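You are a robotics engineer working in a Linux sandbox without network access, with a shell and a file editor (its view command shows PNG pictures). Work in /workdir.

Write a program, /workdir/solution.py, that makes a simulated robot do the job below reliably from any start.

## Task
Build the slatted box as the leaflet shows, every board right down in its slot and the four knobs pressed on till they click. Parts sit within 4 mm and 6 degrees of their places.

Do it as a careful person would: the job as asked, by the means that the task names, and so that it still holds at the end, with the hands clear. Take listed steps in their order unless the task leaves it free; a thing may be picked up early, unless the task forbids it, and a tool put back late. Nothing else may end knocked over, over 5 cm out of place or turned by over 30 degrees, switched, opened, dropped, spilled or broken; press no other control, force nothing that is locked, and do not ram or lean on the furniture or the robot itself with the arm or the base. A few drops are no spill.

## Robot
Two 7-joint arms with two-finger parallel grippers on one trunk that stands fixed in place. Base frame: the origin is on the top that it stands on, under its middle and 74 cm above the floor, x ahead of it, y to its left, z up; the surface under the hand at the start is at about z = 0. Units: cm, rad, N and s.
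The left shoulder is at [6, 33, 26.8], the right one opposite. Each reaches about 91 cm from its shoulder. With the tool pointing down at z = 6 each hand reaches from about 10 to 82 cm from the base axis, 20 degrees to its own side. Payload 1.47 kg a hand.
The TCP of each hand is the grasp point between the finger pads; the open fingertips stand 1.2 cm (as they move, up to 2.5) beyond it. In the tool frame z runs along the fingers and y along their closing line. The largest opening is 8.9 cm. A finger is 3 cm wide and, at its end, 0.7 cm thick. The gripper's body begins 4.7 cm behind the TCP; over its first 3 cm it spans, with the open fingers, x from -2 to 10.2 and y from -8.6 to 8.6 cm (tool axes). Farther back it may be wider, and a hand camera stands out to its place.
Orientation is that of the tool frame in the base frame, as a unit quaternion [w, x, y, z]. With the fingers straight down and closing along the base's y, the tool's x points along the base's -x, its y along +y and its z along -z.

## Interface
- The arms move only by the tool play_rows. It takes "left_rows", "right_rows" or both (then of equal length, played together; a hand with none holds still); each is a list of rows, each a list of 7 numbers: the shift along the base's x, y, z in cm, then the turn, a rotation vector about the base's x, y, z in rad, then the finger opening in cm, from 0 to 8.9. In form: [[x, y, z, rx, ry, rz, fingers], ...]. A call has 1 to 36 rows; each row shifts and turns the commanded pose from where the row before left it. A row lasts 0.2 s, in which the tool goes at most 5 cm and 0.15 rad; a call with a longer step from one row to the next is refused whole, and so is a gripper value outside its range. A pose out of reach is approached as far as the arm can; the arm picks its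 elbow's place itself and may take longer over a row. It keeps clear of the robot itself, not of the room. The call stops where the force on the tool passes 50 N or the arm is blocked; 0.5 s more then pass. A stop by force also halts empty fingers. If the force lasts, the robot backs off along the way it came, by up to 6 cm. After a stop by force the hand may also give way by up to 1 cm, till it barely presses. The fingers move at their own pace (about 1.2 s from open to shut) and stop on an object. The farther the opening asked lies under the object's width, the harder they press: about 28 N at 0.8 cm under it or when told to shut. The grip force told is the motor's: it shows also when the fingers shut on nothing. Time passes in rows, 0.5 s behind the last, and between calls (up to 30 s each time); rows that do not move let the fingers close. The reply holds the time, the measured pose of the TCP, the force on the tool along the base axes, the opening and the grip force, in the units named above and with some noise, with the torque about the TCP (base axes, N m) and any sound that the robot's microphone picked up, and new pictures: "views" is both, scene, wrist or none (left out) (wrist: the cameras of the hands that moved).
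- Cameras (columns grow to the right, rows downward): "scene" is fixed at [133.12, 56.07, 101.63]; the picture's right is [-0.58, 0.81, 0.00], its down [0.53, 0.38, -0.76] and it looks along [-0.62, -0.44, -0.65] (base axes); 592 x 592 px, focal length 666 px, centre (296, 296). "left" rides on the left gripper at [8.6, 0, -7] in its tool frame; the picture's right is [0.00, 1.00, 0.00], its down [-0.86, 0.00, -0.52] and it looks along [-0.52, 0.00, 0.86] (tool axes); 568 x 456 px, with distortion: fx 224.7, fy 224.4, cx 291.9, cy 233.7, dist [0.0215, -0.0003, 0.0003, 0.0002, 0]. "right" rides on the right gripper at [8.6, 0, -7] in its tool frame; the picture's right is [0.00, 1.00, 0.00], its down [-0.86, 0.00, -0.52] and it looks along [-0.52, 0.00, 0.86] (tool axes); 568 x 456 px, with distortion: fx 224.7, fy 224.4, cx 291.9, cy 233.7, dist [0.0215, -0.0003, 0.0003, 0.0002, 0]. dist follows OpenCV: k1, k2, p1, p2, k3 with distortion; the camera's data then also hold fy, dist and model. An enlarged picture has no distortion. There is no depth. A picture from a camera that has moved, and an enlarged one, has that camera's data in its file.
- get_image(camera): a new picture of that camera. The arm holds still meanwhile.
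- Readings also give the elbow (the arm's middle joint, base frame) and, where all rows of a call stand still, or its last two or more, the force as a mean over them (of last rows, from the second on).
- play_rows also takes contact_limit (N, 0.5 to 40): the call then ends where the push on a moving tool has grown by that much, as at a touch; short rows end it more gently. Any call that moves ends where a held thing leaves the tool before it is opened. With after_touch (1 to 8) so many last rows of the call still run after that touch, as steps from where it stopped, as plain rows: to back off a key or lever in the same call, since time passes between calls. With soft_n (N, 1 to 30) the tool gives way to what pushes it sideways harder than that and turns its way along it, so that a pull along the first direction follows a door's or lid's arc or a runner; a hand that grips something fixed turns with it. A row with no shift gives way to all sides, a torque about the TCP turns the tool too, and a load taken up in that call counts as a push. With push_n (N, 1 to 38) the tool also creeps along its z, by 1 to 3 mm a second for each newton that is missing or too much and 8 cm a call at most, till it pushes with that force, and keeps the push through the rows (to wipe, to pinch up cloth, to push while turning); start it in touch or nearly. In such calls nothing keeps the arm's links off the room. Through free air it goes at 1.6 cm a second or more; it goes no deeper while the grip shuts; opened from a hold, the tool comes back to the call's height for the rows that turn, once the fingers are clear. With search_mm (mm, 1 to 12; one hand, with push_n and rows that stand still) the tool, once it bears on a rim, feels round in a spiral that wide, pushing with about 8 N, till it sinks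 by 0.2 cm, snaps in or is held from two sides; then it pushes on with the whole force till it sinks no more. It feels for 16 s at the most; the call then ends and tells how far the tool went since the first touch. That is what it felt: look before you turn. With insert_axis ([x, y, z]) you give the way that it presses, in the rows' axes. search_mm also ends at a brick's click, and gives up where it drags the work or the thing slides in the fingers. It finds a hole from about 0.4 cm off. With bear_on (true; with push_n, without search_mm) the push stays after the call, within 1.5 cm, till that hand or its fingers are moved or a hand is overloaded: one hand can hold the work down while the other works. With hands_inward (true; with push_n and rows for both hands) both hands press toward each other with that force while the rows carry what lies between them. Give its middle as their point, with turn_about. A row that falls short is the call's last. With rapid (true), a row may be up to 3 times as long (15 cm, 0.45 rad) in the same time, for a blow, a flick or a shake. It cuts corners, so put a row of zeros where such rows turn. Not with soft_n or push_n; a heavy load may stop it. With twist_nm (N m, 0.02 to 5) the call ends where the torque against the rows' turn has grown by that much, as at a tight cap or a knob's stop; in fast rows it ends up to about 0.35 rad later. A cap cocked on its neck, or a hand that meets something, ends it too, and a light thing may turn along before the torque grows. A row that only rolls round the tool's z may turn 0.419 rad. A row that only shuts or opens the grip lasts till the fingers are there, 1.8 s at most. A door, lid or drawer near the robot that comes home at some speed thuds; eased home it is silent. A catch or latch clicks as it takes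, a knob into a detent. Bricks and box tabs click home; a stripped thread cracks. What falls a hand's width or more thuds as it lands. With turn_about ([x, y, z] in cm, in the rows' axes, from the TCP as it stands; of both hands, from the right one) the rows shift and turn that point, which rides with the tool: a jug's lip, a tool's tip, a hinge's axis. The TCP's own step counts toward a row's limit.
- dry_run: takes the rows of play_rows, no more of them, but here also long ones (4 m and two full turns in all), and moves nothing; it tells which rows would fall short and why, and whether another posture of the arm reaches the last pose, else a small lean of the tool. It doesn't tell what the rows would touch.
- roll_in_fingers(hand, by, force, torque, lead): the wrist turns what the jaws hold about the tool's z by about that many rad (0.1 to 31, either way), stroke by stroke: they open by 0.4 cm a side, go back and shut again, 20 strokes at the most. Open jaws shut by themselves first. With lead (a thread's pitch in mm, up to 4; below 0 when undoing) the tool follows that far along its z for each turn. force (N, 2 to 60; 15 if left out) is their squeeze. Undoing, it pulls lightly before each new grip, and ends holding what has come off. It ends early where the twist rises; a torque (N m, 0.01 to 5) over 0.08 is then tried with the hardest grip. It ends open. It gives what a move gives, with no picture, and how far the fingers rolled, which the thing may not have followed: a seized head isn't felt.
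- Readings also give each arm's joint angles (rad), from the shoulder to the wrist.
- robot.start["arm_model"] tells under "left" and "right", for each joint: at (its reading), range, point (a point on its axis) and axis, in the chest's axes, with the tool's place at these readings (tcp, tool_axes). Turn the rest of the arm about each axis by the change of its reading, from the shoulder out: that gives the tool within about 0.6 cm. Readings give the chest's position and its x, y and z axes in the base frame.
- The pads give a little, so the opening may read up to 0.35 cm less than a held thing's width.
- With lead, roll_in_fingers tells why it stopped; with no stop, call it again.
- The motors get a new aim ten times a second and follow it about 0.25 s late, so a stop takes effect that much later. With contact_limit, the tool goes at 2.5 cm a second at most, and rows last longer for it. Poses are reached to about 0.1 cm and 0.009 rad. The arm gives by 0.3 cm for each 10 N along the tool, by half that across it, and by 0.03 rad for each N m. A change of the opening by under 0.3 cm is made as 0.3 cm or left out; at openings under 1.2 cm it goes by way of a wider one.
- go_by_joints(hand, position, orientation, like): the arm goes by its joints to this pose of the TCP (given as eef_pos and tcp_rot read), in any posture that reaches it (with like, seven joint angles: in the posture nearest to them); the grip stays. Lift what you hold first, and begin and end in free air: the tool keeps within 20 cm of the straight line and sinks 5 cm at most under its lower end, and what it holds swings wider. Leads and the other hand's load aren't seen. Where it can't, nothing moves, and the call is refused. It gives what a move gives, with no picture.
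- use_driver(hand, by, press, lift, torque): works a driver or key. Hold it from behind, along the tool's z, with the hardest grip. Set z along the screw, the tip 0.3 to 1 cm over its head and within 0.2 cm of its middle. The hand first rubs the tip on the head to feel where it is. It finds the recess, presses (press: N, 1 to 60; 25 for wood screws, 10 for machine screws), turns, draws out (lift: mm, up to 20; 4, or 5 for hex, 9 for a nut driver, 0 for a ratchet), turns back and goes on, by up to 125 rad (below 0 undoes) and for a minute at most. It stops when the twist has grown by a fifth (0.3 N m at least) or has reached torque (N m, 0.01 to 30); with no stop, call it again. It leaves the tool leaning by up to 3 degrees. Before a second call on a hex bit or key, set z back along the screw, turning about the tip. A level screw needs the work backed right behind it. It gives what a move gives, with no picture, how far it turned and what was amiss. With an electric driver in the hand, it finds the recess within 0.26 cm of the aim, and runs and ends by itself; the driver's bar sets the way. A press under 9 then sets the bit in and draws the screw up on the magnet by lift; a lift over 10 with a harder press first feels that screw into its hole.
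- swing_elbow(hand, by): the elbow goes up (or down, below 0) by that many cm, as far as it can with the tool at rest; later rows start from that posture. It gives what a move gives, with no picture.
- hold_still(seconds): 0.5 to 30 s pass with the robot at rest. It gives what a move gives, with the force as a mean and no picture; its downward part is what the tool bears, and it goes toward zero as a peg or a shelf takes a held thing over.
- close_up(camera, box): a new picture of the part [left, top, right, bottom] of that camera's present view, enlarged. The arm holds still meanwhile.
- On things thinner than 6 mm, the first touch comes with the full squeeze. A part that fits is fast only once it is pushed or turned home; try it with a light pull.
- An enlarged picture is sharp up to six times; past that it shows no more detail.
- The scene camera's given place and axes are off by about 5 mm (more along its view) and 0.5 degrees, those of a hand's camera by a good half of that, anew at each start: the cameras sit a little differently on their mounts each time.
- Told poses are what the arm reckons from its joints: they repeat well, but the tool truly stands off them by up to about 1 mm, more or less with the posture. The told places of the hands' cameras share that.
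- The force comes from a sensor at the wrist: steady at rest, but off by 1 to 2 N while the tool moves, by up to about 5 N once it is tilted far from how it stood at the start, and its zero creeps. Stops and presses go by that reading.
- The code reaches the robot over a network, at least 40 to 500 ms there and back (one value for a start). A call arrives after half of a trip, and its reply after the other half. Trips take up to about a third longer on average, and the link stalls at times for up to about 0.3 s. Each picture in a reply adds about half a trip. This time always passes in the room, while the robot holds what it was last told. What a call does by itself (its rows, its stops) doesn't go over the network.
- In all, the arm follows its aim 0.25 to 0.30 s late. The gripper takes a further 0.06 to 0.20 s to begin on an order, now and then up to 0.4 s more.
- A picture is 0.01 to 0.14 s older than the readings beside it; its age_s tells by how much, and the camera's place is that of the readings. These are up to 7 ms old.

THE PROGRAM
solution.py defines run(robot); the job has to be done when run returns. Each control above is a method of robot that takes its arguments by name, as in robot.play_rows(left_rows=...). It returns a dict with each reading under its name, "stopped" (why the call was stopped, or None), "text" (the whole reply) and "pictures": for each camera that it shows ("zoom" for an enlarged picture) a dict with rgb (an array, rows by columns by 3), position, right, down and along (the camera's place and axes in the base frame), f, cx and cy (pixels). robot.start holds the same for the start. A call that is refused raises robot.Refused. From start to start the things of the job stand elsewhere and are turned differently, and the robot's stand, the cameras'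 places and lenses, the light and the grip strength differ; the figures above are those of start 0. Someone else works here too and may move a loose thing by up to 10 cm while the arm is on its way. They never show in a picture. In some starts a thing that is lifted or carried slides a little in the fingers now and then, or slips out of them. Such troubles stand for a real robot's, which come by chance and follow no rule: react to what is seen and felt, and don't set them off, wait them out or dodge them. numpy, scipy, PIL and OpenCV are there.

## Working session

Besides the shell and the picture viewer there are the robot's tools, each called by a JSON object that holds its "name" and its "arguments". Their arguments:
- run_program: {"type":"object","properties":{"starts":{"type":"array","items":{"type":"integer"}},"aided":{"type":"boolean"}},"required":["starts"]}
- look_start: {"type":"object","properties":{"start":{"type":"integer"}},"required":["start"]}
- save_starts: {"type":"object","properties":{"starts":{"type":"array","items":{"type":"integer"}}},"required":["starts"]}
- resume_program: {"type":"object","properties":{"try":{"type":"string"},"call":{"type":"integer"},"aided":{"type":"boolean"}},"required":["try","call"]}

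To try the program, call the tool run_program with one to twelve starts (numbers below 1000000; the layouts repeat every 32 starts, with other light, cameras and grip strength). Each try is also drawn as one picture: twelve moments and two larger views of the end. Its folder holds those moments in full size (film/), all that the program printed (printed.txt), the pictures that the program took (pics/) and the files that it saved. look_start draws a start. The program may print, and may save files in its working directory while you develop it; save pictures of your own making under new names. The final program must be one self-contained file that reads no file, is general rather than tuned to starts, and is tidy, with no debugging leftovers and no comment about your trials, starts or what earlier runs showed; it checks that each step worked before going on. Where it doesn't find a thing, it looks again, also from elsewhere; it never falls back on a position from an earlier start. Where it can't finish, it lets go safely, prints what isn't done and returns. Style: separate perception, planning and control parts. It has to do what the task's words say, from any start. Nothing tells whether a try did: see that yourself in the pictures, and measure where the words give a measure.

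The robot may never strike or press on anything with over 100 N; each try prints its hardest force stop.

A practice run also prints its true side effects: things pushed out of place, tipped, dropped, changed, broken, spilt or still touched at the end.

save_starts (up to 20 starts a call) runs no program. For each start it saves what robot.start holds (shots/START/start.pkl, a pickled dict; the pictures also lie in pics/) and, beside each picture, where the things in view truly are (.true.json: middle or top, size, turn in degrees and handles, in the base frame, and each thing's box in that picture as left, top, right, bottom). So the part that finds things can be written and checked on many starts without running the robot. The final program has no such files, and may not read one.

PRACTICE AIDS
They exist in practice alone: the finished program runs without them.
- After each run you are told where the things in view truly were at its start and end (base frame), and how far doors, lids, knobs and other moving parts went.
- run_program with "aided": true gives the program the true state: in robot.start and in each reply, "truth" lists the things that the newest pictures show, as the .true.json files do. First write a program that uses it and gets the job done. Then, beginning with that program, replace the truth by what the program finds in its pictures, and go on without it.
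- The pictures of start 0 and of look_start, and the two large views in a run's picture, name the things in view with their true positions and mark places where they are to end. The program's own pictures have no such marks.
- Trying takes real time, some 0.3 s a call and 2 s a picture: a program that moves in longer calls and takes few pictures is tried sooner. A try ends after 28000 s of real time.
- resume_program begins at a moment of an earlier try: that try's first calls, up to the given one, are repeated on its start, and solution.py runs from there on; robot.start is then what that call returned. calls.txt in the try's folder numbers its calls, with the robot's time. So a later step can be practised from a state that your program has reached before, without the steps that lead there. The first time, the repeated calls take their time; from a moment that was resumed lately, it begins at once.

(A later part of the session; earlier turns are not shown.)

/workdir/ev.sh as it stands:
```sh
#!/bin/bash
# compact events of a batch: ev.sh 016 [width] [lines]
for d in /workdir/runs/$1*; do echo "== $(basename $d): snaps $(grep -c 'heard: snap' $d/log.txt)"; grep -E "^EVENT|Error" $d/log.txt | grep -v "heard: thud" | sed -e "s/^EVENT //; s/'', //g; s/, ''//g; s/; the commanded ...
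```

{"name": "run_program", "arguments": {"starts": [152,153,154,155,156,157,158,159,160,161,162,163], "aided": true}}

```text
start 152: the program ran to its end; ended at 1163 s after 562 calls; force stops 0; side effects: none; picture: runs/025_start152/film.png
truly, at the start (base frame, cm): mortised floor board middle [56.0, -17.6, 0.9], turned -173.0 degrees; corner post middle [65.4, 23.2, 6.8], turned 175.0 degrees; corner post middle [65.9, 29.3, 6.8], turned 85.0 degrees; corner post middle [59.7, 29.8, 6.8], turned 175.0 degrees; corner post middle [59.2, 23.7, 6.8], turned -95.0 degrees; side slat middle [58.6, -45.0, 2.8], turned 116.0 degrees; side slat middle [66.1, -41.3, 2.8], turned 116.0 degrees; side slat middle [62.4, -43.1, 2.8], turned 116.0 degrees; side slat middle [54.9, -46.9, 2.8], turned 116.0 degrees; end board middle [60.1, 2.9, 5.4], turned 174.0 degrees; end board middle [61.0, 11.4, 5.4], turned 174.0 degrees; divider board middle [60.6, 7.2, 5.4], turned 174.0 degrees; post knob middle [34.0, -60.2, 1.2], turned -160.0 degrees; post knob middle [37.2, -49.2, 1.2], turned 22.0 degrees; post knob middle [25.6, -40.8, 1.2], turned 86.0 degrees; post knob middle [43.7, -33.1, 1.2], turned -124.0 degrees
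truly, at the end (base frame, cm): mortised floor board middle [56.1, -17.6, 0.9], turned -173.0 degrees; corner post middle [44.7, -12.7, 6.4], turned -83.0 degrees; corner post middle [67.5, -22.5, 6.4], turned 97.0 degrees; corner post middle [66.0, -10.2, 6.4], turned -173.0 degrees; corner post middle [46.1, -25.0, 6.4], turned 7.0 degrees; side slat middle [55.3, -11.2, 4.1], turned -174.0 degrees; side slat middle [56.9, -24.0, 4.1], turned -173.0 degrees; side slat middle [57.0, -24.0, 8.7], turned -173.0 degrees; side slat middle [55.4, -11.1, 8.7], turned -174.0 degrees; end board middle [67.0, -16.4, 6.4], turned -84.0 degrees; end board middle [45.2, -18.9, 6.4], turned 96.0 degrees; divider board middle [56.1, -17.7, 5.2], turned -83.0 degrees; post knob middle [66.0, -10.2, 12.4], turned -91.0 degrees; post knob middle [67.5, -22.5, 12.4], turned 50.0 degrees; post knob middle [44.7, -12.7, 12.4], turned 129.0 degrees; post knob middle [46.1, -25.0, 12.4], turned -135.0 degrees
calls 562 real 1533 cpu 172

start 153: the program ran to its end; ended at 960 s after 405 calls; force stops 0; side effects: none; picture: runs/025_start153/film.png
truly, at the start (base frame, cm): mortised floor board middle [54.9, 2.8, 0.9], turned 104.0 degrees; corner post middle [56.4, 44.5, 6.8], turned 148.0 degrees; corner post middle [59.7, 49.8, 6.8], turned 58.0 degrees; corner post middle [54.4, 53.1, 6.8], turned 148.0 degrees; corner post middle [51.2, 47.8, 6.8], turned -122.0 degrees; side slat middle [55.6, -27.1, 2.8], turned 120.0 degrees; side slat middle [62.9, -22.9, 2.8], turned 120.0 degrees; side slat middle [59.2, -25.0, 2.8], turned 120.0 degrees; side slat middle [51.9, -29.2, 2.8], turned 120.0 degrees; end board middle [61.1, 26.7, 5.4], turned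 175.0 degrees; end board middle [61.9, 35.2, 5.4], turned 175.0 degrees; divider board middle [61.5, 30.9, 5.4], turned 175.0 degrees; post knob middle [27.8, -28.2, 1.2], turned 119.0 degrees; post knob middle [42.4, -17.9, 1.2], turned 102.0 degrees; post knob middle [40.6, -22.9, 1.2], turned 174.0 degrees; post knob middle [37.0, -7.0, 1.2], turned 177.0 degrees
truly, at the end (base frame, cm): mortised floor board middle [54.9, 2.8, 0.9], turned 104.0 degrees; corner post middle [51.5, -9.1, 6.4], turned 14.0 degrees; corner post middle [46.2, 11.7, 6.4], turned -76.0 degrees; corner post middle [63.6, -6.0, 6.4], turned 104.0 degrees; corner post middle [58.3, 14.7, 6.4], turned -166.0 degrees; side slat middle [61.2, 4.5, 4.1], turned -76.0 degrees; side slat middle [48.6, 1.2, 4.1], turned -76.0 degrees; side slat middle [48.6, 1.2, 8.7], turned -76.0 degrees; side slat middle [61.2, 4.4, 8.7], turned -76.0 degrees; end board middle [57.7, -7.8, 6.4], turned -166.0 degrees; end board middle [52.3, 13.5, 6.4], turned -166.0 degrees; divider board middle [54.9, 2.8, 5.2], turned -166.0 degrees; post knob middle [51.5, -9.1, 12.4], turned 136.0 degrees; post knob middle [58.3, 14.7, 12.4], turned 161.0 degrees; post knob middle [46.2, 11.7, 12.4], turned -167.0 degrees; post knob middle [63.6, -6.0, 12.4], turned 167.0 degrees
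calls 405 real 1300 cpu 126

start 154: the program ran to its end; ended at 1155 s after 555 calls; force stops 0; side effects: none; picture: runs/025_start154/film.png
truly, at the start (base frame, cm): mortised floor board middle [54.7, -14.1, 0.9], turned 148.0 degrees; corner post middle [55.8, 21.0, 6.8], turned 148.0 degrees; corner post middle [59.1, 26.2, 6.8], turned 58.0 degrees; corner post middle [53.9, 29.6, 6.8], turned 148.0 degrees; corner post middle [50.6, 24.3, 6.8], turned -122.0 degrees; side slat middle [57.5, -43.9, 2.8], turned 126.0 degrees; side slat middle [64.4, -39.0, 2.8], turned 126.0 degrees; side slat middle [61.0, -41.4, 2.8], turned 126.0 degrees; side slat middle [54.1, -46.3, 2.8], turned 126.0 degrees; end board middle [53.5, 4.1, 5.4], turned -180.0 degrees; end board middle [53.5, 12.7, 5.4], turned -180.0 degrees; divider board middle [53.5, 8.4, 5.4], turned -180.0 degrees; post knob middle [27.7, -41.7, 1.2], turned -14.0 degrees; post knob middle [39.0, -51.3, 1.2], turned -161.0 degrees; post knob middle [41.4, -33.3, 1.2], turned -147.0 degrees; post knob middle [33.2, -37.0, 1.2], turned 175.0 degrees
truly, at the end (base frame, cm): mortised floor board middle [54.7, -14.1, 0.9], turned 148.0 degrees; corner post middle [67.1, -14.4, 6.4], turned 148.0 degrees; corner post middle [42.4, -13.9, 6.4], turned -31.0 degrees; corner post middle [48.9, -3.3, 6.4], turned -122.0 degrees; corner post middle [60.7, -25.0, 6.4], turned 58.0 degrees; side slat middle [58.2, -8.6, 4.1], turned 149.0 degrees; side slat middle [51.4, -19.7, 4.1], turned 148.0 degrees; side slat middle [51.4, -19.8, 8.7], turned 149.0 degrees; side slat middle [58.1, -8.6, 8.7], turned 148.0 degrees; end board middle [64.1, -19.9, 6.4], turned -121.0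 degrees; end board middle [45.3, -8.5, 6.4], turned 59.0 degrees; divider board middle [54.7, -14.2, 5.2], turned -122.0 degrees; post knob middle [67.1, -14.4, 12.4], turned 22.0 degrees; post knob middle [48.9, -3.3, 12.4], turned -101.0 degrees; post knob middle [42.4, -13.9, 12.4], turned 50.0 degrees; post knob middle [60.7, -25.1, 12.4], turned -159.0 degrees
calls 555 real 1569 cpu 157

start 155: the program ran to its end; ended at 887 s after 409 calls; force stops 0; side effects: none; picture: runs/025_start155/film.png
truly, at the start (base frame, cm): mortised floor board middle [52.2, -4.6, 0.9], turned 10.0 degrees; corner post middle [53.2, 38.2, 6.8], turned -144.0 degrees; corner post middle [49.6, 43.2, 6.8], turned 126.0 degrees; corner post middle [44.5, 39.6, 6.8], turned -144.0 degrees; corner post middle [48.1, 34.5, 6.8], turned -54.0 degrees; side slat middle [62.5, -28.8, 2.8], turned 97.0 degrees; side slat middle [70.8, -27.8, 2.8], turned 97.0 degrees; side slat middle [66.6, -28.3, 2.8], turned 97.0 degrees; side slat middle [58.3, -29.3, 2.8], turned 97.0 degrees; end board middle [53.1, 17.6, 5.4], turned 143.0 degrees; end board middle [58.2, 24.6, 5.4], turned 143.0 degrees; divider board middle [55.6, 21.1, 5.4], turned 143.0 degrees; post knob middle [33.5, -43.4, 1.2], turned -39.0 degrees; post knob middle [38.6, -28.4, 1.2], turned 124.0 degrees; post knob middle [41.3, -20.6, 1.2], turned -139.0 degrees; post knob middle [35.3, -22.8, 1.2], turned 145.0 degrees
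truly, at the end (base frame, cm): mortised floor board middle [52.2, -4.6, 0.9], turned 10.0 degrees; corner post middle [61.7, 3.3, 6.4], turned -170.0 degrees; corner post middle [42.8, -12.5, 6.4], turned 10.0 degrees; corner post middle [63.9, -8.9, 6.4], turned 100.0 degrees; corner post middle [40.6, -0.3, 6.4], turned -80.0 degrees; side slat middle [53.4, -11.0, 4.1], turned -170.0 degrees; side slat middle [51.1, 1.7, 4.1], turned 10.0 degrees; side slat middle [53.5, -11.0, 8.7], turned -170.0 degrees; side slat middle [51.2, 1.8, 8.7], turned -170.0 degrees; end board middle [63.1, -2.8, 6.4], turned 100.0 degrees; end board middle [41.4, -6.5, 6.4], turned 100.0 degrees; divider board middle [52.3, -4.7, 5.2], turned 100.0 degrees; post knob middle [42.8, -12.5, 12.4], turned 0.0 degrees; post knob middle [63.9, -8.9, 12.4], turned 140.0 degrees; post knob middle [40.6, -0.3, 12.4], turned -129.0 degrees; post knob middle [61.7, 3.3, 12.4], turned 169.0 degrees
calls 409 real 1281 cpu 119

start 156: the program ran to its end; ended at 963 s after 468 calls; force stops 0; side effects: none; picture: runs/025_start156/film.png
truly, at the start (base frame, cm): mortised floor board middle [56.5, -3.4, 0.9], turned -109.0 degrees; corner post middle [63.2, 30.4, 6.8], turned 151.0 degrees; corner post middle [66.2, 35.9, 6.8], turned 61.0 degrees; corner post middle [60.7, 38.8, 6.8], turned 151.0 degrees; corner post middle [57.8, 33.4, 6.8], turned -119.0 degrees; side slat middle [58.6, -36.8, 2.8], turned 109.0 degrees; side slat middle [66.5, -34.0, 2.8], turned 109.0 degrees; side slat middle [62.5, -35.4, 2.8], turned 109.0 degrees; side slat middle [54.6, -38.2, 2.8], turned 109.0 degrees; end board middle [52.2, 15.0, 5.4], turned 178.0 degrees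; end board middle [52.4, 23.6, 5.4], turned 178.0 degrees; divider board middle [52.3, 19.3, 5.4], turned 178.0 degrees; post knob middle [40.6, -46.5, 1.2], turned -19.0 degrees; post knob middle [42.0, -29.0, 1.2], turned 67.0 degrees; post knob middle [42.9, -35.3, 1.2], turned 67.0 degrees; post knob middle [41.3, -22.6, 1.2], turned 6.0 degrees
truly, at the end (base frame, cm): mortised floor board middle [56.5, -3.4, 0.9], turned -109.0 degrees; corner post middle [54.1, 8.7, 6.4], turned -109.0 degrees; corner post middle [58.9, -15.5, 6.4], turned 71.0 degrees; corner post middle [47.2, -11.5, 6.4], turned -19.0 degrees; corner post middle [65.9, 4.7, 6.4], turned 161.0 degrees; side slat middle [62.6, -5.6, 4.1], turned -109.0 degrees; side slat middle [50.4, -1.3, 4.1], turned -109.0 degrees; side slat middle [50.4, -1.2, 8.7], turned -109.0 degrees; side slat middle [62.7, -5.5, 8.7], turned 71.0 degrees; end board middle [60.1, 7.0, 6.4], turned 161.0 degrees; end board middle [53.0, -13.8, 6.4], turned 161.0 degrees; divider board middle [56.5, -3.4, 5.2], turned 161.0 degrees; post knob middle [58.9, -15.5, 12.4], turned 21.0 degrees; post knob middle [47.2, -11.5, 12.4], turned 79.0 degrees; post knob middle [54.1, 8.7, 12.4], turned 106.0 degrees; post knob middle [65.9, 4.7, 12.4], turned 41.0 degrees
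calls 468 real 1352 cpu 137

start 157: the program ran to its end; ended at 965 s after 467 calls; force stops 0; side effects: none; picture: runs/025_start157/film.png
truly, at the start (base frame, cm): mortised floor board middle [52.4, 4.4, 0.9], turned 100.0 degrees; corner post middle [54.3, 41.3, 6.8], turned 174.0 degrees; corner post middle [55.0, 47.4, 6.8], turned 84.0 degrees; corner post middle [48.8, 48.1, 6.8], turned 174.0 degrees; corner post middle [48.1, 42.0, 6.8], turned -96.0 degrees; side slat middle [51.7, -24.0, 2.8], turned 81.0 degrees; side slat middle [60.0, -25.3, 2.8], turned 81.0 degrees; side slat middle [55.9, -24.7, 2.8], turned 81.0 degrees; side slat middle [47.6, -23.3, 2.8], turned 81.0 degrees; end board middle [61.9, 23.9, 5.4], turned 164.0 degrees; end board middle [64.3, 32.1, 5.4], turned 164.0 degrees; divider board middle [63.1, 28.0, 5.4], turned 164.0 degrees; post knob middle [28.1, -36.2, 1.2], turned 27.0 degrees; post knob middle [41.9, -37.0, 1.2], turned -93.0 degrees; post knob middle [27.2, -20.2, 1.2], turned -122.0 degrees; post knob middle [37.9, -5.4, 1.2], turned -4.0 degrees
truly, at the end (base frame, cm): mortised floor board middle [52.4, 4.4, 0.9], turned 100.0 degrees; corner post middle [60.4, -5.0, 6.4], turned 100.0 degrees; corner post middle [44.4, 13.8, 6.4], turned -80.0 degrees; corner post middle [48.2, -7.2, 6.4], turned 10.0 degrees; corner post middle [56.6, 16.1, 6.4], turned -170.0 degrees; side slat middle [58.8, 5.6, 4.1], turned 100.0 degrees; side slat middle [46.0, 3.3, 4.1], turned 100.0 degrees; side slat middle [46.0, 3.2, 8.7], turned 100.0 degrees; side slat middle [58.8, 5.6, 8.7], turned 100.0 degrees; end board middle [54.4, -6.3, 6.4], turned -170.0 degrees; end board middle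 [50.4, 15.2, 6.4], turned -170.0 degrees; divider board middle [52.3, 4.4, 5.2], turned -170.0 degrees; post knob middle [56.6, 16.1, 12.4], turned 143.0 degrees; post knob middle [60.4, -5.0, 12.4], turned -64.0 degrees; post knob middle [48.2, -7.2, 12.4], turned -117.0 degrees; post knob middle [44.4, 13.8, 12.4], turned 22.0 degrees
calls 467 real 1313 cpu 139

start 158: the program ran to its end; ended at 928 s after 458 calls; force stops 0; side effects: none; picture: runs/025_start158/film.png
truly, at the start (base frame, cm): mortised floor board middle [53.4, -9.0, 0.9], turned -10.0 degrees; corner post middle [46.2, 34.1, 6.8], turned 153.0 degrees; corner post middle [49.0, 39.6, 6.8], turned 63.0 degrees; corner post middle [43.5, 42.4, 6.8], turned 153.0 degrees; corner post middle [40.7, 36.9, 6.8], turned -117.0 degrees; side slat middle [60.3, -32.2, 2.8], turned 68.0 degrees; side slat middle [68.2, -35.3, 2.8], turned 68.0 degrees; side slat middle [64.3, -33.7, 2.8], turned 68.0 degrees; side slat middle [56.4, -30.6, 2.8], turned 68.0 degrees; end board middle [46.4, 18.2, 5.4], turned 143.0 degrees; end board middle [51.6, 25.0, 5.4], turned 143.0 degrees; divider board middle [49.0, 21.6, 5.4], turned 143.0 degrees; post knob middle [23.2, -36.0, 1.2], turned 65.0 degrees; post knob middle [26.1, -27.6, 1.2], turned -89.0 degrees; post knob middle [45.3, -35.0, 1.2], turned -86.0 degrees; post knob middle [37.7, -25.8, 1.2], turned -60.0 degrees
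truly, at the end (base frame, cm): mortised floor board middle [53.4, -9.0, 0.9], turned -10.0 degrees; corner post middle [62.9, -16.9, 6.4], turned 80.0 degrees; corner post middle [41.8, -13.3, 6.4], turned -9.0 degrees; corner post middle [65.0, -4.7, 6.4], turned 170.0 degrees; corner post middle [43.9, -1.1, 6.4], turned -100.0 degrees; side slat middle [54.6, -2.7, 4.1], turned -10.0 degrees; side slat middle [52.4, -15.4, 4.1], turned -10.0 degrees; side slat middle [54.6, -2.7, 8.7], turned -10.0 degrees; side slat middle [52.4, -15.4, 8.7], turned -10.0 degrees; end board middle [64.3, -10.8, 6.4], turned -99.0 degrees; end board middle [42.6, -7.3, 6.4], turned 80.0 degrees; divider board middle [53.4, -9.1, 5.2], turned 80.0 degrees; post knob middle [62.9, -16.9, 12.4], turned 145.0 degrees; post knob middle [43.9, -1.1, 12.4], turned 8.0 degrees; post knob middle [65.0, -4.7, 12.4], turned -70.0 degrees; post knob middle [41.8, -13.3, 12.4], turned -117.0 degrees
calls 458 real 1310 cpu 136

start 159: the program ran to its end; ended at 1265 s after 626 calls; force stops 0; side effects: none; picture: runs/025_start159/film.png
truly, at the start (base frame, cm): mortised floor board middle [58.0, 0.6, 0.9], turned 131.0 degrees; corner post middle [46.4, 40.3, 6.8], turned -163.0 degrees; corner post middle [44.6, 46.2, 6.8], turned 107.0 degrees; corner post middle [38.7, 44.5, 6.8], turned -163.0 degrees; corner post middle [40.5, 38.5, 6.8], turned -73.0 degrees; side slat middle [47.9, -30.0, 2.8], turned 83.0 degrees; side slat middle [56.3, -31.0, 2.8], turned 83.0 degrees; side slat middle [52.1, -30.5, 2.8], turned 83.0 degrees; side slat middle [43.8, -29.5, 2.8], turned 83.0 degrees; end board middle [48.0, 21.6, 5.4], turned 155.0 degrees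; end board middle [51.7, 29.4, 5.4], turned 155.0 degrees; divider board middle [49.9, 25.5, 5.4], turned 155.0 degrees; post knob middle [25.4, -44.3, 1.2], turned 45.0 degrees; post knob middle [33.3, -35.7, 1.2], turned -112.0 degrees; post knob middle [28.4, -25.3, 1.2], turned -160.0 degrees; post knob middle [39.8, -12.1, 1.2], turned 156.0 degrees
truly, at the end (base frame, cm): mortised floor board middle [58.0, 0.6, 0.9], turned 131.0 degrees; corner post middle [55.7, 12.7, 6.4], turned -139.0 degrees; corner post middle [60.5, -11.5, 6.4], turned 41.0 degrees; corner post middle [69.8, -3.3, 6.4], turned 131.0 degrees; corner post middle [46.3, 4.6, 6.4], turned -49.0 degrees; side slat middle [62.9, 4.9, 4.1], turned -49.0 degrees; side slat middle [53.2, -3.7, 4.1], turned -49.0 degrees; side slat middle [53.2, -3.6, 8.7], turned -49.0 degrees; side slat middle [62.9, 4.9, 8.7], turned -49.0 degrees; end board middle [65.4, -7.5, 6.4], turned -139.0 degrees; end board middle [50.9, 8.9, 6.4], turned -139.0 degrees; divider board middle [58.0, 0.6, 5.2], turned -139.0 degrees; post knob middle [60.5, -11.5, 12.4], turned 97.0 degrees; post knob middle [55.7, 12.7, 12.4], turned -72.0 degrees; post knob middle [46.3, 4.6, 12.4], turned -134.0 degrees; post knob middle [69.8, -3.3, 12.4], turned 151.0 degrees
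calls 626 real 1724 cpu 160

start 160: the program ran to its end; ended at 1055 s after 495 calls; force stops 0; side effects: none; picture: runs/025_start160/film.png
truly, at the start (base frame, cm): mortised floor board middle [59.5, -13.8, 0.9], turned 0.0 degrees; corner post middle [49.9, 32.6, 6.8], turned -177.0 degrees; corner post middle [49.6, 38.8, 6.8], turned 93.0 degrees; corner post middle [43.4, 38.4, 6.8], turned -177.0 degrees; corner post middle [43.7, 32.2, 6.8], turned -87.0 degrees; side slat middle [57.7, -37.5, 2.8], turned 75.0 degrees; side slat middle [65.8, -39.6, 2.8], turned 75.0 degrees; side slat middle [61.7, -38.6, 2.8], turned 75.0 degrees; side slat middle [53.6, -36.4, 2.8], turned 75.0 degrees; end board middle [58.9, 16.7, 5.4], turned 176.0 degrees; end board middle [59.5, 25.3, 5.4], turned 176.0 degrees; divider board middle [59.2, 21.0, 5.4], turned 176.0 degrees; post knob middle [46.6, -43.2, 1.2], turned -106.0 degrees; post knob middle [45.3, -36.4, 1.2], turned 110.0 degrees; post knob middle [44.0, -25.6, 1.2], turned 63.0 degrees; post knob middle [37.4, -10.3, 1.2], turned -71.0 degrees
truly, at the end (base frame, cm): mortised floor board middle [59.5, -13.8, 0.9], turned 0.0 degrees; corner post middle [70.3, -7.7, 6.4], turned 180.0 degrees; corner post middle [48.8, -20.0, 6.4], turned 0.0 degrees; corner post middle [48.8, -7.6, 6.4], turned -90.0 degrees; corner post middle [70.2, -20.1, 6.4], turned 90.0 degrees; side slat middle [59.6, -7.4, 4.1], turned 0.0 degrees; side slat middle [59.5, -20.3, 4.1], turned 0.0 degrees; side slat middle [59.6, -20.3, 8.7], turned 0.0 degrees; side slat middle [59.7, -7.3, 8.7], turned 0.0 degrees; end board middle [70.5, -13.9, 6.4], turned -90.0 degrees; end board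 middle [48.6, -13.8, 6.4], turned 90.0 degrees; divider board middle [59.5, -13.8, 5.2], turned -90.0 degrees; post knob middle [70.2, -20.1, 12.4], turned -77.0 degrees; post knob middle [70.3, -7.7, 12.4], turned 129.0 degrees; post knob middle [48.8, -20.0, 12.4], turned 65.0 degrees; post knob middle [48.8, -7.6, 12.4], turned -82.0 degrees
calls 495 real 1423 cpu 145

start 161: the program ran to its end; ended at 1069 s after 504 calls; force stops 0; side effects: none; picture: runs/025_start161/film.png
truly, at the start (base frame, cm): mortised floor board middle [50.0, -1.4, 0.9], turned 89.0 degrees; corner post middle [62.5, 35.3, 6.8], turned -151.0 degrees; corner post middle [59.5, 40.8, 6.8], turned 119.0 degrees; corner post middle [54.1, 37.8, 6.8], turned -151.0 degrees; corner post middle [57.0, 32.3, 6.8], turned -61.0 degrees; side slat middle [60.1, -27.6, 2.8], turned 80.0 degrees; side slat middle [68.4, -29.1, 2.8], turned 80.0 degrees; side slat middle [64.3, -28.3, 2.8], turned 80.0 degrees; side slat middle [56.0, -26.8, 2.8], turned 80.0 degrees; end board middle [57.1, 17.3, 5.4], turned -177.0 degrees; end board middle [56.6, 25.9, 5.4], turned -177.0 degrees; divider board middle [56.9, 21.6, 5.4], turned -177.0 degrees; post knob middle [37.5, -48.4, 1.2], turned 86.0 degrees; post knob middle [44.0, -40.0, 1.2], turned -4.0 degrees; post knob middle [50.0, -36.8, 1.2], turned -86.0 degrees; post knob middle [49.5, -21.3, 1.2], turned -113.0 degrees
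truly, at the end (base frame, cm): mortised floor board middle [50.0, -1.4, 0.9], turned 89.0 degrees; corner post middle [56.4, 9.2, 6.4], turned 179.0 degrees; corner post middle [56.1, -12.2, 6.4], turned 89.0 degrees; corner post middle [44.0, 9.4, 6.4], turned -91.0 degrees; corner post middle [43.7, -12.0, 6.4], turned -1.0 degrees; side slat middle [56.5, -1.5, 4.1], turned 89.0 degrees; side slat middle [43.6, -1.3, 4.1], turned -91.0 degrees; side slat middle [56.5, -1.5, 8.7], turned 89.0 degrees; side slat middle [43.6, -1.3, 8.7], turned 89.0 degrees; end board middle [50.2, 9.6, 6.4], turned 179.0 degrees; end board middle [50.0, -12.4, 6.4], turned 179.0 degrees; divider board middle [50.1, -1.4, 5.2], turned 179.0 degrees; post knob middle [43.7, -12.0, 12.4], turned 147.0 degrees; post knob middle [56.1, -12.2, 12.4], turned 38.0 degrees; post knob middle [56.4, 9.2, 12.4], turned -37.0 degrees; post knob middle [44.0, 9.4, 12.4], turned -90.0 degrees
calls 504 real 1452 cpu 135

start 162: the program ran to its end; ended at 1115 s after 531 calls; force stops 0; side effects: none; picture: runs/025_start162/film.png
truly, at the start (base frame, cm): mortised floor board middle [56.9, 1.5, 0.9], turned -45.0 degrees; corner post middle [61.8, 41.7, 6.8], turned -155.0 degrees; corner post middle [59.1, 47.3, 6.8], turned 115.0 degrees; corner post middle [53.5, 44.7, 6.8], turned -155.0 degrees; corner post middle [56.2, 39.1, 6.8], turned -65.0 degrees; side slat middle [54.4, -30.4, 2.8], turned 68.0 degrees; side slat middle [62.2, -33.6, 2.8], turned 68.0 degrees; side slat middle [58.3, -32.0, 2.8], turned 68.0 degrees; side slat middle [50.5, -28.8, 2.8], turned 68.0 degrees; end board middle [45.6, 22.7, 5.4], turned -178.0 degrees; end board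 middle [45.3, 31.3, 5.4], turned -178.0 degrees; divider board middle [45.4, 27.0, 5.4], turned -178.0 degrees; post knob middle [27.6, -34.3, 1.2], turned -103.0 degrees; post knob middle [34.3, -29.7, 1.2], turned -121.0 degrees; post knob middle [38.7, -20.9, 1.2], turned 76.0 degrees; post knob middle [34.3, -10.5, 1.2], turned 78.0 degrees
truly, at the end (base frame, cm): mortised floor board middle [56.9, 1.5, 0.9], turned -45.0 degrees; corner post middle [53.7, 13.5, 6.4], turned -135.0 degrees; corner post middle [60.1, -10.4, 6.4], turned 45.0 degrees; corner post middle [68.9, -1.6, 6.4], turned 135.0 degrees; corner post middle [44.9, 4.7, 6.4], turned -45.0 degrees; side slat middle [61.4, 6.1, 4.1], turned -45.0 degrees; side slat middle [52.4, -3.1, 4.1], turned -45.0 degrees; side slat middle [52.3, -3.0, 8.7], turned -45.0 degrees; side slat middle [61.5, 6.0, 8.7], turned -45.0 degrees; end board middle [64.8, -6.1, 6.4], turned -135.0 degrees; end board middle [49.1, 9.4, 6.4], turned -135.0 degrees; divider board middle [56.9, 1.5, 5.2], turned -135.0 degrees; post knob middle [60.1, -10.4, 12.4], turned -84.0 degrees; post knob middle [44.9, 4.7, 12.4], turned -77.0 degrees; post knob middle [53.7, 13.5, 12.4], turned 112.0 degrees; post knob middle [68.9, -1.6, 12.4], turned 100.0 degrees
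calls 531 real 1456 cpu 132

start 163: the program ran to its end; ended at 1024 s after 486 calls; force stops 0; side effects: none; picture: runs/025_start163/film.png
truly, at the start (base frame, cm): mortised floor board middle [55.9, -4.5, 0.9], turned -178.0 degrees; corner post middle [43.9, 33.7, 6.8], turned 167.0 degrees; corner post middle [45.3, 39.8, 6.8], turned 77.0 degrees; corner post middle [39.2, 41.2, 6.8], turned 167.0 degrees; corner post middle [37.8, 35.1, 6.8], turned -103.0 degrees; side slat middle [57.5, -32.7, 2.8], turned 88.0 degrees; side slat middle [65.9, -33.0, 2.8], turned 88.0 degrees; side slat middle [61.7, -32.9, 2.8], turned 88.0 degrees; side slat middle [53.3, -32.5, 2.8], turned 88.0 degrees; end board middle [51.5, 17.9, 5.4], turned -165.0 degrees; end board middle [49.3, 26.3, 5.4], turned -165.0 degrees; divider board middle [50.4, 22.1, 5.4], turned -165.0 degrees; post knob middle [22.7, -29.0, 1.2], turned 96.0 degrees; post knob middle [42.9, -33.0, 1.2], turned 130.0 degrees; post knob middle [41.8, -18.6, 1.2], turned -82.0 degrees; post knob middle [47.8, -23.7, 1.2], turned 137.0 degrees
truly, at the end (base frame, cm): mortised floor board middle [55.9, -4.5, 0.9], turned -178.0 degrees; corner post middle [66.8, -10.4, 6.4], turned 91.0 degrees; corner post middle [45.4, -11.0, 6.4], turned 1.0 degrees; corner post middle [66.4, 1.9, 6.4], turned -178.0 degrees; corner post middle [45.0, 1.4, 6.4], turned -89.0 degrees; side slat middle [56.1, -11.0, 4.1], turned 2.0 degrees; side slat middle [55.8, 1.9, 4.1], turned 1.0 degrees; side slat middle [56.1, -11.0, 8.7], turned 1.0 degrees; side slat middle [55.8, 1.9, 8.7], turned 1.0 degrees; end board middle [66.9, -4.3, 6.4], turned -89.0 degrees; end board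 middle [44.9, -4.8, 6.4], turned 92.0 degrees; divider board middle [55.9, -4.5, 5.2], turned 91.0 degrees; post knob middle [45.4, -11.0, 12.4], turned -160.0 degrees; post knob middle [66.8, -10.4, 12.4], turned 148.0 degrees; post knob middle [66.4, 1.9, 12.4], turned -30.0 degrees; post knob middle [45.0, 1.4, 12.4], turned 174.0 degrees
calls 486 real 1382 cpu 128
```

```bash
cd /workdir; ./ev.sh 025 100 16; cat runs/025*/printed.txt | grep -v "^calls" | sort | uniq -c | head
```

```text
== 025_start152: snaps 4
#104 lower post short 1.18;#106 lower post short 1.32;#108 lower post short 1.31;regain [0.604,0.546,0.152,1.335,-0.394,1.056,0.988];regained [0.077,-0.133,-0.068,1.573,-0.012,1.698,0.009];DROP green slat [63.0,-32.0,25.0];#278 misfit [green slat] -> inf;#278 misfit [green slat] -> inf;#278 misfit [green slat] -> inf;#278 ff green slat -> True [63.0,-31.8,0.4] lean 90  E [0.04,0.03,0.12];#285 ff green slat -> True [63.0,-31.8,0.4] lean 89  E [0.05,0.0,-0.1];rescue None 1s;righting right lean 89 grasp tilt 0 world tilt -0 -> [45.0,2.0,0.0] lean 90 cost 0.9;#308 ff green slat -> True [43.7,-0.6,0.4] lean 89  E [-0.05,-0.0,0.01];#315 ff green slat -> False [43.7,-0.6,0.4] lean 89  E [-0.05,-0.0,0.01];#321 ff green slat -> True [43.7,-0.6,0.4] lean 90  E [-0.03,0.01,-0.03];
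== 025_start153: snaps 4
#86 lower post short 1.07;#88 lower post short 1.09;DROP green slat [64.0,-26.0,20.0];#203 find_seated [green slat,green slat] -> True;regain [-0.017,-0.087,0.168,2.143,-0.375,0.99,1.405];regained [0.03,-0.129,-0.024,1.569,-0.005,1.7,0.005];#274 search_knobs [] -> None;DROP knob [41.0,-23.0,15.0];#340 ff knob -> True [40.6,-23.0,1.2] lean 0  E [0.01,0.03,-0.05];#350 ff knob -> True [40.6,-23.0,1.2] lean 0  E [0.01,0.01,-0.05];#381 lower knob short 0.44;
== 025_start154: snaps 4
DROP post [52.0,17.0,24.0];#49 misfit [post] -> inf;#49 ff post -> True [58.6,16.7,1.5] lean 92  E [-0.06,0.16,-0.08];#56 ff post -> True [58.6,16.7,1.4] lean 91  E [0.08,0.06,-0.12];rescue None 0s;righting None;dragging post (left,[58.6,16.7,5.2],0,[-1.4,-0.5,0.0]);#68 ff post -> True [57.4,16.4,1.4] lean 92  E [0.15,0.06,-0.14];#75 ff post -> True [57.4,16.4,1.4] lean 91  E [0.13,0.08,-0.11];rescue None 0s;righting None;dragging post (left,[57.4,16.4,5.3],0,[-9.0,0.0,0.0]);#87 ff post -> True [48.6,16.5,1.4] lean 91  E [0.1,0.02,0.01];#94 ff post -> True [48.5,16.4,1.4] lean 91  E [0.05,0.07,-0.07];rescue left post rims True tilt 19 roll 0 grasp [1.7,-0.0,2.9] -> ([0.0,0.0,9.4],0) [49.0,-3.0,1.0] ;DROP knob [54.0,-28.0,18.0];
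== 025_start155: snaps 4
DROP end board [58.0,24.0,20.0];#158 find_seated [end board,end board] -> True;DROP green slat [58.0,-14.0,24.0];#193 misfit [green slat] -> inf;#193 ff green slat -> True [48.2,-20.2,1.2] lean 84  E [0.04,-0.06,-0.07];#200 ff green slat -> True [48.2,-20.0,1.2] lean 84  E [-0.03,-0.11,0.04];rescue right green slat rims True tilt 4 roll 6 grasp [0.0,-2.2,2.3] -> ([5.2,0.0,4.7],0) [51.0,2.0,;#390 lower knob short 0.57;
== 025_start156: snaps 4
DROP post [60.0,15.0,25.0];#41 misfit [post] -> inf;#41 ff post -> True [68.2,14.4,1.3] lean 90  E [-0.04,-0.08,0.09];#48 ff post -> True [68.2,14.4,1.3] lean 90  E [0.1,-0.0,0.07];rescue left post rims True tilt 0 roll -0 grasp [-0.0,-1.3,2.9] -> ([0.0,0.0,10.2],0) [59.0,-16.0,1.;#145 lower post short 1.07;#147 lower post short 1.22;DROP cream slat [56.0,-36.0,24.0];#285 misfit [cream slat] -> inf;#285 ff cream slat -> True [53.7,-34.8,2.7] lean 88  E [0.05,-0.14,0.17];#292 ff cream slat -> True [53.7,-34.8,2.8] lean 90  E [-0.06,-0.05,-0.09];rescue right cream slat rims True tilt -0 roll 0 grasp [-3.0,-2.2,2.3] -> ([3.2,0.0,4.7],0) [50.0,-1;regain [0.415,0.222,0.222,1.766,0.065,1.014,-0.632];regained [0.093,-0.133,-0.082,1.571,-0.016,1.702,0.01];
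== 025_start157: snaps 4
DROP end board [63.0,31.0,24.0];#155 misfit [end board] -> inf;#155 misfit [end board] -> inf;#155 ff end board -> True [50.7,38.1,2.1] lean 72  E [0.03,0.03,-0.0];#162 ff end board -> True [50.7,38.1,2.1] lean 72  E [-0.01,0.03,-0.06];rescue left end board rims True tilt 4 roll 18 grasp [-0.7,-2.0,2.8] -> ([2.0,0.0,10.7],38) [50.0,15;DROP knob [28.0,-19.0,10.0];#360 ff knob -> True [27.5,-18.8,1.2] lean 0  E [0.03,0.05,-0.05];#371 ff knob -> True [27.5,-18.9,1.2] lean 0  E [-0.02,0.04,-0.05];#379 seize [knob] -> False;#389 ff knob -> True [22.1,-24.7,1.5] lean 106  E [-0.39,0.05,0.35];#395 t=827 [22.73,-24.73,24.93] the right forearm leant on something,up to 70 N;#395 t=827 [22.73,-24.73,24.93] hardest press of base,trunk or arm so far: 70 N;#395 t=827 [22.73,-24.73,24.93] stops so far: 1;#395 t=827 [22.73,-24.73,24.93] (right hand): the arm was blocked (forearm on something outside);regain [0.785,-1.45,-0.152,2.902,-0.25,1.45,0.356];
== 025_start158: snaps 4
DROP post [54.0,19.0,24.0];#45 misfit [post] -> inf;#45 ff post -> True [58.1,22.5,1.5] lean 93  E [0.24,-0.1,0.21];#52 ff post -> True [58.1,22.5,1.3] lean 90  E [0.14,0.01,0.17];rescue None 1s;righting left lean 90 grasp tilt 0 world tilt -0 -> [47.0,9.0,1.0] lean 90 cost 0.4;#74 ff post -> True [52.6,5.7,1.3] lean 90  E [-0.02,0.1,-0.02];#81 ff post -> True [52.6,5.7,1.3] lean 90  E [-0.05,0.11,-0.03];rescue left post rims True tilt -0 roll -0 grasp [-1.3,0.0,2.9] -> ([0.0,0.0,10.2],0) [63.0,-17.0,1.;#153 lower post short 1.09;#155 lower post short 1.22;#207 seize [divider] -> False;#213 misfit [divider] -> 0.58;#213 find_seated [divider,divider] -> True;regain [0.707,0.721,0.468,1.03,-0.482,1.48,1.772];regained [-0.089,-0.131,0.077,1.571,0.012,1.702,-0.012];
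== 025_start159: snaps 4
DROP post [42.0,28.0,25.0];#108 misfit [post] -> inf;#108 misfit [post] -> inf;#108 misfit [post] -> inf;#108 misfit [post] -> inf;#108 ff post -> True [42.3,31.2,1.3] lean 90  E [0.02,0.04,0.08];#118 ff post -> True [42.2,31.1,1.3] lean 90  E [-0.02,0.09,0.03];rescue None 1s;righting left lean 90 grasp tilt 20 world tilt 20 -> [41.0,27.0,1.0] lean 90 cost 4.1;#135 t=273 [33.06,22.23,3.08] the left wrist leant on something,up to 7 N;#152 ff post -> True [35.2,23.7,1.3] lean 90  E [-0.02,0.04,0.06];#163 ff post -> True [35.2,23.7,1.3] lean 90  E [-0.04,-0.02,0.07];rescue left post rims True tilt -0 roll -0 grasp [-1.3,0.0,2.9] -> ([0.0,0.0,10.2],0) [46.0,5.0,1.0];DROP cream slat [53.0,-8.0,24.0];#395 misfit [cream slat] -> inf;#395 ff cream slat -> True [52.8,-13.4,0.8] lean 82  E [-0.05,-0.39,-0.02];
== 025_start160: snaps 4
DROP post [45.0,18.0,25.0];#65 misfit [post] -> inf;#65 misfit [post] -> inf;#65 ff post -> True [45.0,18.9,5.8] lean 0  E [-0.09,0.06,-0.05];#73 ff post -> True [45.0,18.9,5.8] lean 0  E [-0.09,-0.09,-0.05];rescue left post rims False tilt -0 roll -0 grasp [0.0,0.0,9.4] -> None [50.0,33.0,1.0] cost 0.0 2s;#168 lower post short 1.09;#170 lower post short 1.09;DROP divider [59.0,9.0,24.0];#189 misfit [divider] -> inf;#189 ff divider -> True [56.0,3.6,0.4] lean 90  E [-0.04,0.04,0.11];#196 ff divider -> True [56.0,3.7,0.4] lean 90  E [-0.06,0.03,0.08];rescue left divider rims True tilt -1 roll 0 grasp [-4.9,1.3,5.2] -> ([0.0,0.0,8.2],0) [59.0,-14.0,1;#273 t=587 [51.45,-3.38,24.54] (left hand): the held thing left the tool;#285 misfit [end board] -> inf;#285 misfit [end board] -> inf;
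== 025_start161: snaps 4
#69 t=143 [57.04,32.23,19.0] (left hand): the held thing left the tool;#76 misfit [post] -> inf;#76 misfit [post] -> inf;#76 misfit [post] -> inf;#76 ff post -> True [54.1,37.4,3.5] lean 90  E [0.05,0.14,-0.09];#83 ff post -> True [54.1,37.4,3.5] lean 90  E [0.01,-0.1,-0.06];rescue left post rims True tilt 0 roll 0 grasp [1.3,0.0,4.4] -> ([0.0,0.0,9.4],0) [44.0,-12.0,1.0] c;regain [0.124,0.272,0.035,1.646,-0.007,1.223,-1.227];regained [0.079,-0.129,-0.072,1.567,-0.01,1.703,0.009];DROP green slat [65.0,-28.0,25.0];#263 misfit [green slat] -> inf;#263 misfit [green slat] -> inf;#263 ff green slat -> True [51.8,-8.1,9.0] lean 86  E [-8.22,-0.99,-4.54];#271 ff green slat -> True [62.1,-24.6,3.2] lean 89  E [-0.1,-0.45,0.18];rescue None 0s;righting None;
== 025_start162: snaps 4
regain [0.344,-0.19,-0.541,2.281,-0.276,0.702,0.421];regained [0.017,-0.127,-0.016,1.566,-0.002,1.705,0.005];#70 lower post short 1.13;DROP post [53.0,29.0,24.0];#93 misfit [post] -> inf;#93 misfit [post] -> inf;#93 misfit [post] -> inf;#93 ff post -> True [58.7,20.4,1.3] lean 90  E [-0.02,-0.08,-0.02];#100 ff post -> True [58.7,20.4,1.3] lean 90  E [-0.03,-0.08,-0.03];rescue left post rims True tilt 0 roll -1 grasp [-1.3,0.0,2.9] -> ([0.0,0.0,10.2],0) [45.0,5.0,1.0] ;#131 lower post short 1.00;#134 lower post short 1.12;#160 misfit [post] -> 0.34;#168 press_down [post] -> -0.02;DROP cream slat [52.0,-25.0,25.0];#344 misfit [cream slat] -> inf;
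== 025_start163: snaps 4
DROP green slat [58.0,-19.0,24.0];#211 misfit [green slat] -> inf;#211 ff green slat -> True [59.8,-26.2,5.2] lean 84  E [-0.04,0.05,0.02];#218 ff green slat -> True [59.7,-26.2,5.3] lean 86  E [-0.07,-0.03,0.0];rescue right green slat rims True tilt 0 roll 4 grasp [-3.0,-2.2,2.3] -> ([3.2,0.0,4.7],0) [56.0,2.0;DROP cream slat [53.0,-29.0,14.0];#305 misfit [cream slat] -> inf;#305 ff cream slat -> True [56.3,-31.0,2.8] lean 87  E [0.03,-0.04,-0.05];#312 ff cream slat -> True [56.3,-31.0,2.6] lean 89  E [-0.05,0.17,0.04];rescue right cream slat rims True tilt -1 roll 1 grasp [-3.0,-2.2,2.3] -> ([3.2,0.0,4.7],0) [56.0,2.;#422 lower knob short 0.74;
```

```bash
cd /workdir && cat seg.sh; ./seg.sh 025_start157 371 412 230 | grep -v "   fit\|ranked" | head -70
```

```text
#!/bin/bash
# seg.sh RUN a b [width]
awk -v a="^ #$2 " -v b="^ #$3 " '$0~a{p=1} $0~b{p=0} p' /workdir/runs/$1/log.txt | grep -v -E "close_up|^EVENT.*t=" | sed -e 's/stopped in row//; s/(right hand)//; s/(left hand)//; s/ el\[[^]]*\]//; s/ T\[[^]]*\]//; s/, /,/g; s/(own axes)//; s/ t=[0-9.]*//; s/contact_limit/cl/; s/moved/mv/' | cut -c1-${4:-190}
EVENT #371 find_fallen knob -> True [27.5,-18.9,1.2] lean 0  ERR [-0.02,0.04,-0.05] yaw 0.0 tilt 0/0.0 3s
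PLAN right knob [27.5,-18.9,0.0] -> [56.6,16.0,11.3] tilt 10 grasp [0.0,0.0,2.9] cost 1.8
 #372 r 13x[-1.59,-3.51,-7.05] g4.5  -> [25.21,-20.11,17.92] F[0.4,0.4,-0.2] op 4.49/0 
 #373 r 1x[0.0,0.0,0.0] g0.0 {'hand': 'right','by': 30} -> [25.21,-20.11,17.92] F[0.4,0.3,-0.3] op 4.49/0 right hand out of reach,approached as far as the arm can: row 1
 #375 r 10x[1.45,0.8,-9.59] g4.5  -> [26.59,-19.34,8.32] F[0.4,0.5,-0.2] op 4.49/0 
 #376 r 12x[0.84,0.45,-5.42] g4.5 {'cl': 6} -> [27.47,-18.83,2.99] F[0.4,0.3,-0.3] op 4.49/0 
 #377 r 1x[0.0,0.0,0.0] g0.0  -> [27.51,-18.78,2.96] F[0.4,0.3,-0.3] op 0.00/17 
 #378 r 1x[0.0,0.0,0.0] g4.5  -> [27.49,-18.8,2.96] F[0.3,0.3,-0.2] op 4.49/0 
 #379 r 10x[-2.33,-1.3,15.05] g4.5  -> [25.05,-20.11,18.01] F[0.4,0.4,-0.5] op 4.49/0 
EVENT #379 seize ['','knob','',''] -> False
 #380 r 6x[0.0,0.0,6.5] g4.5  -> [25.11,-20.11,24.51] F[0.3,0.4,-0.4] op 4.49/0 
 #381 r 12x[4.17,-0.34,0.5] g4.5  -> [29.34,-20.44,25.1] F[0.3,0.3,-0.3] op 4.49/0 
 #382 r 1x[0.0,0.0,0.0] g0.0 {'hand': 'right','by': 30} -> [29.34,-20.46,25.09] F[0.3,0.4,-0.3] op 4.44/0 right hand out of reach,approached as far as the arm can: row 1
 #384 r 12x[-1.29,1.93,-0.04] g4.5  -> [28.0,-18.43,25.03] F[0.5,0.4,-0.2] op 4.44/0 
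 #385 r 1x[0.0,0.0,0.0] g0.0 {'hand': 'right','by': 30} -> [28.01,-18.43,25.03] F[0.5,0.4,-0.3] op 4.49/0 right hand out of reach,approached as far as the arm can: row 1
 #386 r 13x[-1.26,1.84,-0.03] g4.5  -> [26.83,-16.6,25.06] F[0.4,0.4,-0.3] op 4.44/0 
 #387 r 1x[0.0,0.0,0.0] g0.0 {'hand': 'right','by': 30} -> [26.82,-16.6,25.07] F[0.4,0.4,-0.4] op 4.49/0 right hand out of reach,approached as far as the arm can: row 1
EVENT #389 find_fallen knob -> True [22.1,-24.7,1.5] lean 106  ERR [-0.39,0.05,0.35] yaw 0.0 tilt 0/106.0 3s
 #390 r 13x[-1.63,-5.14,-0.04] g4.5  -> [25.18,-21.8,25.03] F[0.5,0.6,-0.3] op 4.49/0 
 #391 r 1x[0.0,0.0,0.0] g0.0 {'hand': 'right','by': 30} -> [25.18,-21.79,25.03] F[0.6,0.4,-0.3] op 4.49/0 right hand out of reach,approached as far as the arm can: row 1
 #392 r 12x[-1.49,-4.64,-0.03] g4.5  -> [23.56,-26.4,25.01] F[0.5,0.6,-0.5] op 4.49/0 
 #393 r 1x[0.0,0.0,0.0] g0.0 {'hand': 'right','by': 30} -> [23.59,-26.45,25.02] F[0.4,0.5,-0.5] op 4.49/0 right hand out of reach,approached as far as the arm can: row 1
 #395 r 13x[-1.06,2.15,-0.01] g4.5  -> [22.73,-24.73,24.93] F[0.4,0.4,-0.5] op 4.49/0 the right forearm leant on something,up to 70 N | hardest press of base,trunk or arm so far: 70 N | stops so far: 1 |  13 : the arm was blocked 
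EVENT regain [0.785,-1.45,-0.152,2.902,-0.25,1.45,0.356]
 #396 r 10x[0.0,0.0,15.07] g4.5  -> [22.69,-24.71,39.96] F[0.6,0.4,-0.5] op 4.49/0 hardest press of base,trunk or arm so far: 70 N | stops so far: 1
 #397 r 1x[0.0,0.0,0.0] g0.0 {'hand': 'right','position': [48.0,-33.0,44.0],'orientation': [6.123233995736766e-17,1.0,0.0,0.0],'like': [0,-0.3,0,2.0,0,1.3,0]} -> [48.04,-33.0,43.97] F[0.5,0.3,-0.6] op 4.49/0 hardest press of base,
EVENT regained [0.003,-0.126,-0.003,1.566,-0.003,1.703,0.0]
 #398 r 9x[-13.24,5.34,-9.49] g4.5  -> [34.77,-27.66,34.44] F[0.4,0.4,-0.4] op 4.44/0 hardest press of base,trunk or arm so far: 70 N | stops so far: 1
 #399 r 9x[-13.22,5.33,-9.47] g4.5  -> [21.56,-22.27,25.05] F[0.6,0.2,-0.4] op 4.49/0 hardest press of base,trunk or arm so far: 70 N | stops so far: 1
 #400 r 1x[0.0,0.0,0.0] g0.0 {'hand': 'right','by': 30} -> [21.61,-22.27,25.09] F[0.4,0.3,-0.4] op 4.49/0 right hand out of reach,approached as far as the arm can: row 1 | hardest press of base,trunk or arm so far: 70 N | stops so
EVENT #402 find_fallen knob -> True [22.0,-25.0,1.2] lean 0  ERR [-0.05,0.09,-0.05] yaw 0.0 tilt 0/0.0 3s
PLAN right knob [28.0,-36.2,-0.1] -> [56.6,16.0,11.3] tilt 10 grasp [0.0,0.0,2.9] cost 2.3
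 #403 r 14x[2.84,-5.67,-3.54] g4.5  -> [24.43,-28.06,21.56] F[0.4,0.6,-0.4] op 4.49/0 hardest press of base,trunk or arm so far: 70 N | stops so far: 1
 #404 r 1x[0.0,0.0,0.0] g0.0 {'hand': 'right','by': 30} -> [24.43,-28.02,21.53] F[0.5,0.4,-0.5] op 4.44/0 right hand out of reach,approached as far as the arm can: row 1 | hardest press of base,trunk or arm so far: 70 N | stops so
 #405 r 14x[2.86,-5.58,-3.53] g4.5  -> [27.26,-33.6,17.97] F[0.4,0.5,-0.2] op 4.44/0 hardest press of base,trunk or arm so far: 70 N | stops so far: 1
 #406 r 1x[0.0,0.0,0.0] g0.0 {'hand': 'right','by': 30} -> [27.29,-33.64,18.0] F[0.4,0.4,-0.3] op 4.44/0 right hand out of reach,approached as far as the arm can: row 1 | hardest press of base,trunk or arm so far: 70 N | stops so 
 #408 r 10x[0.57,-1.62,-9.67] g4.5  -> [27.83,-35.24,8.29] F[0.4,0.3,-0.2] op 4.44/0 hardest press of base,trunk or arm so far: 70 N | stops so far: 1
 #409 r 12x[0.24,-0.92,-5.42] g4.5 {'cl': 6} -> [28.11,-36.17,2.97] F[0.4,0.3,-0.1] op 4.49/0 hardest press of base,trunk or arm so far: 70 N | stops so far: 1
 #410 r 1x[0.0,0.0,0.0] g0.0  -> [28.08,-36.17,2.95] F[0.5,0.5,-0.1] op 2.88/28 hardest press of base,trunk or arm so far: 70 N | stops so far: 1
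 #411 r 13x[-0.68,2.57,15.08] g0.0  -> [27.4,-33.6,18.1] F[0.3,0.3,-0.6] op 2.88/28 hardest press of base,trunk or arm so far: 70 N | stops so far: 1
```

```bash
cd /workdir && ./seg.sh 025_start159 118 140 230 | grep -v "   fit\|ranked" | head -40; grep -h "locate leaflet" runs/025_start159/log.txt runs/025_start157/log.txt
```

```text
EVENT #118 find_fallen post -> True [42.2,31.1,1.3] lean 90  ERR [-0.02,0.09,0.03] yaw -62.3 tilt 90/89.8 3s
EVENT rescue None 1s
EVENT righting left lean 90 grasp tilt 20 world tilt 20 -> [41.0,27.0,1.0] lean 90 cost 4.1
 #119 l 14x[-0.3,0.23,-0.26] g4.2  -> [42.76,33.66,24.71] F[-0.1,0.1,-0.1] op 4.11/0 
 #120 l 13x[-0.27,0.21,-0.22] g4.2  -> [42.54,33.89,24.45] F[-0.4,0.0,0.1] op 4.11/0 
 #121 l 1x[0.0,0.0,0.0] g0.0 {'hand': 'left','by': 30} -> [42.53,33.91,24.46] F[-0.3,0.0,-0.2] op 4.11/0 left hand out of reach,approached as far as the arm can: row 1
 #124 l 13x[-0.1,-0.09,-15.89] g4.2  -> [42.45,33.84,8.56] F[-0.2,0.0,0.1] op 4.11/0 
 #125 l 12x[-0.01,0.0,-5.5] g4.2 {'cl': 6} -> [42.43,33.83,3.07] F[-0.2,0.0,0.0] op 4.11/0 
 #126 l 7x[0.0,0.0,-0.9] g4.2 {'cl': 3} -> [42.43,33.86,2.77] F[-0.1,0.0,0.0] op 4.11/0  4 : TOUCH
 #127 l 3x[0.0,0.0,0.35] g4.2  -> [42.47,33.84,3.1] F[-0.4,0.1,-0.3] op 4.11/0 
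 #128 l 1x[0.0,0.0,0.0] g0.0  -> [42.47,33.84,3.09] F[-0.4,0.0,-0.5] op 2.60/28 
 #129 l 17x[0.04,-0.0,21.43] g0.0  -> [42.42,33.86,24.55] F[-0.4,-0.1,-0.7] op 2.60/28 
 #130 l 11x[-4.67,-5.92,-0.02] g0.0  -> [37.72,27.95,24.48] F[-0.6,0.2,-0.7] op 2.60/28 
 #131 l 10x[-4.15,-5.31,-0.0] g0.0  -> [33.59,22.62,24.57] F[-0.1,0.3,-0.3] op 2.60/28 
 #132 l 1x[0.0,0.0,0.0] g0.0 {'hand': 'left','by': 30} -> [33.59,22.58,24.57] F[0.0,-0.1,-0.2] op 2.60/28 left hand out of reach,approached as far as the arm can: row 1
 #135 l 17x[-0.58,-0.29,-21.55] g0.0  -> [33.06,22.23,3.08] F[-0.6,0.7,5.1] op 2.60/28 the left wrist leant on something,up to 7 N
 #136 l 1x[-0.02,0.02,-0.03] g0.0  -> [33.07,22.21,3.08] F[0.2,1.1,3.3] op 2.60/28 
 #137 l 1x[-0.03,0.03,-0.03] g0.0  -> [33.09,22.17,3.09] F[0.6,-0.1,4.9] op 2.60/28 
 #138 l 1x[-0.03,0.05,-0.03] g0.0  -> [33.03,22.26,3.08] F[1.0,0.1,4.1] op 2.60/28 
 #139 l 8x[0.0,0.0,-1.6] g0.0 {'cl': 7} -> [32.97,22.36,3.12] F[0.5,0.0,1.1] op 2.60/28  2 : TOUCH
   locate leaflet [(0.89, [28.8, 6.1], 11), (0.89, [28.8, 6.1], 11), (0.73, [13.3, 29.5], -147), (0.0, [18.5, 32.0], -175)]
   locate leaflet [(0.74, [32.2, 11.2], -2), (0.51, [19.5, 33.0], -141), (0.37, [22.8, 36.0], -161), (0.42, [17.8, 31.0], -130)]
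```

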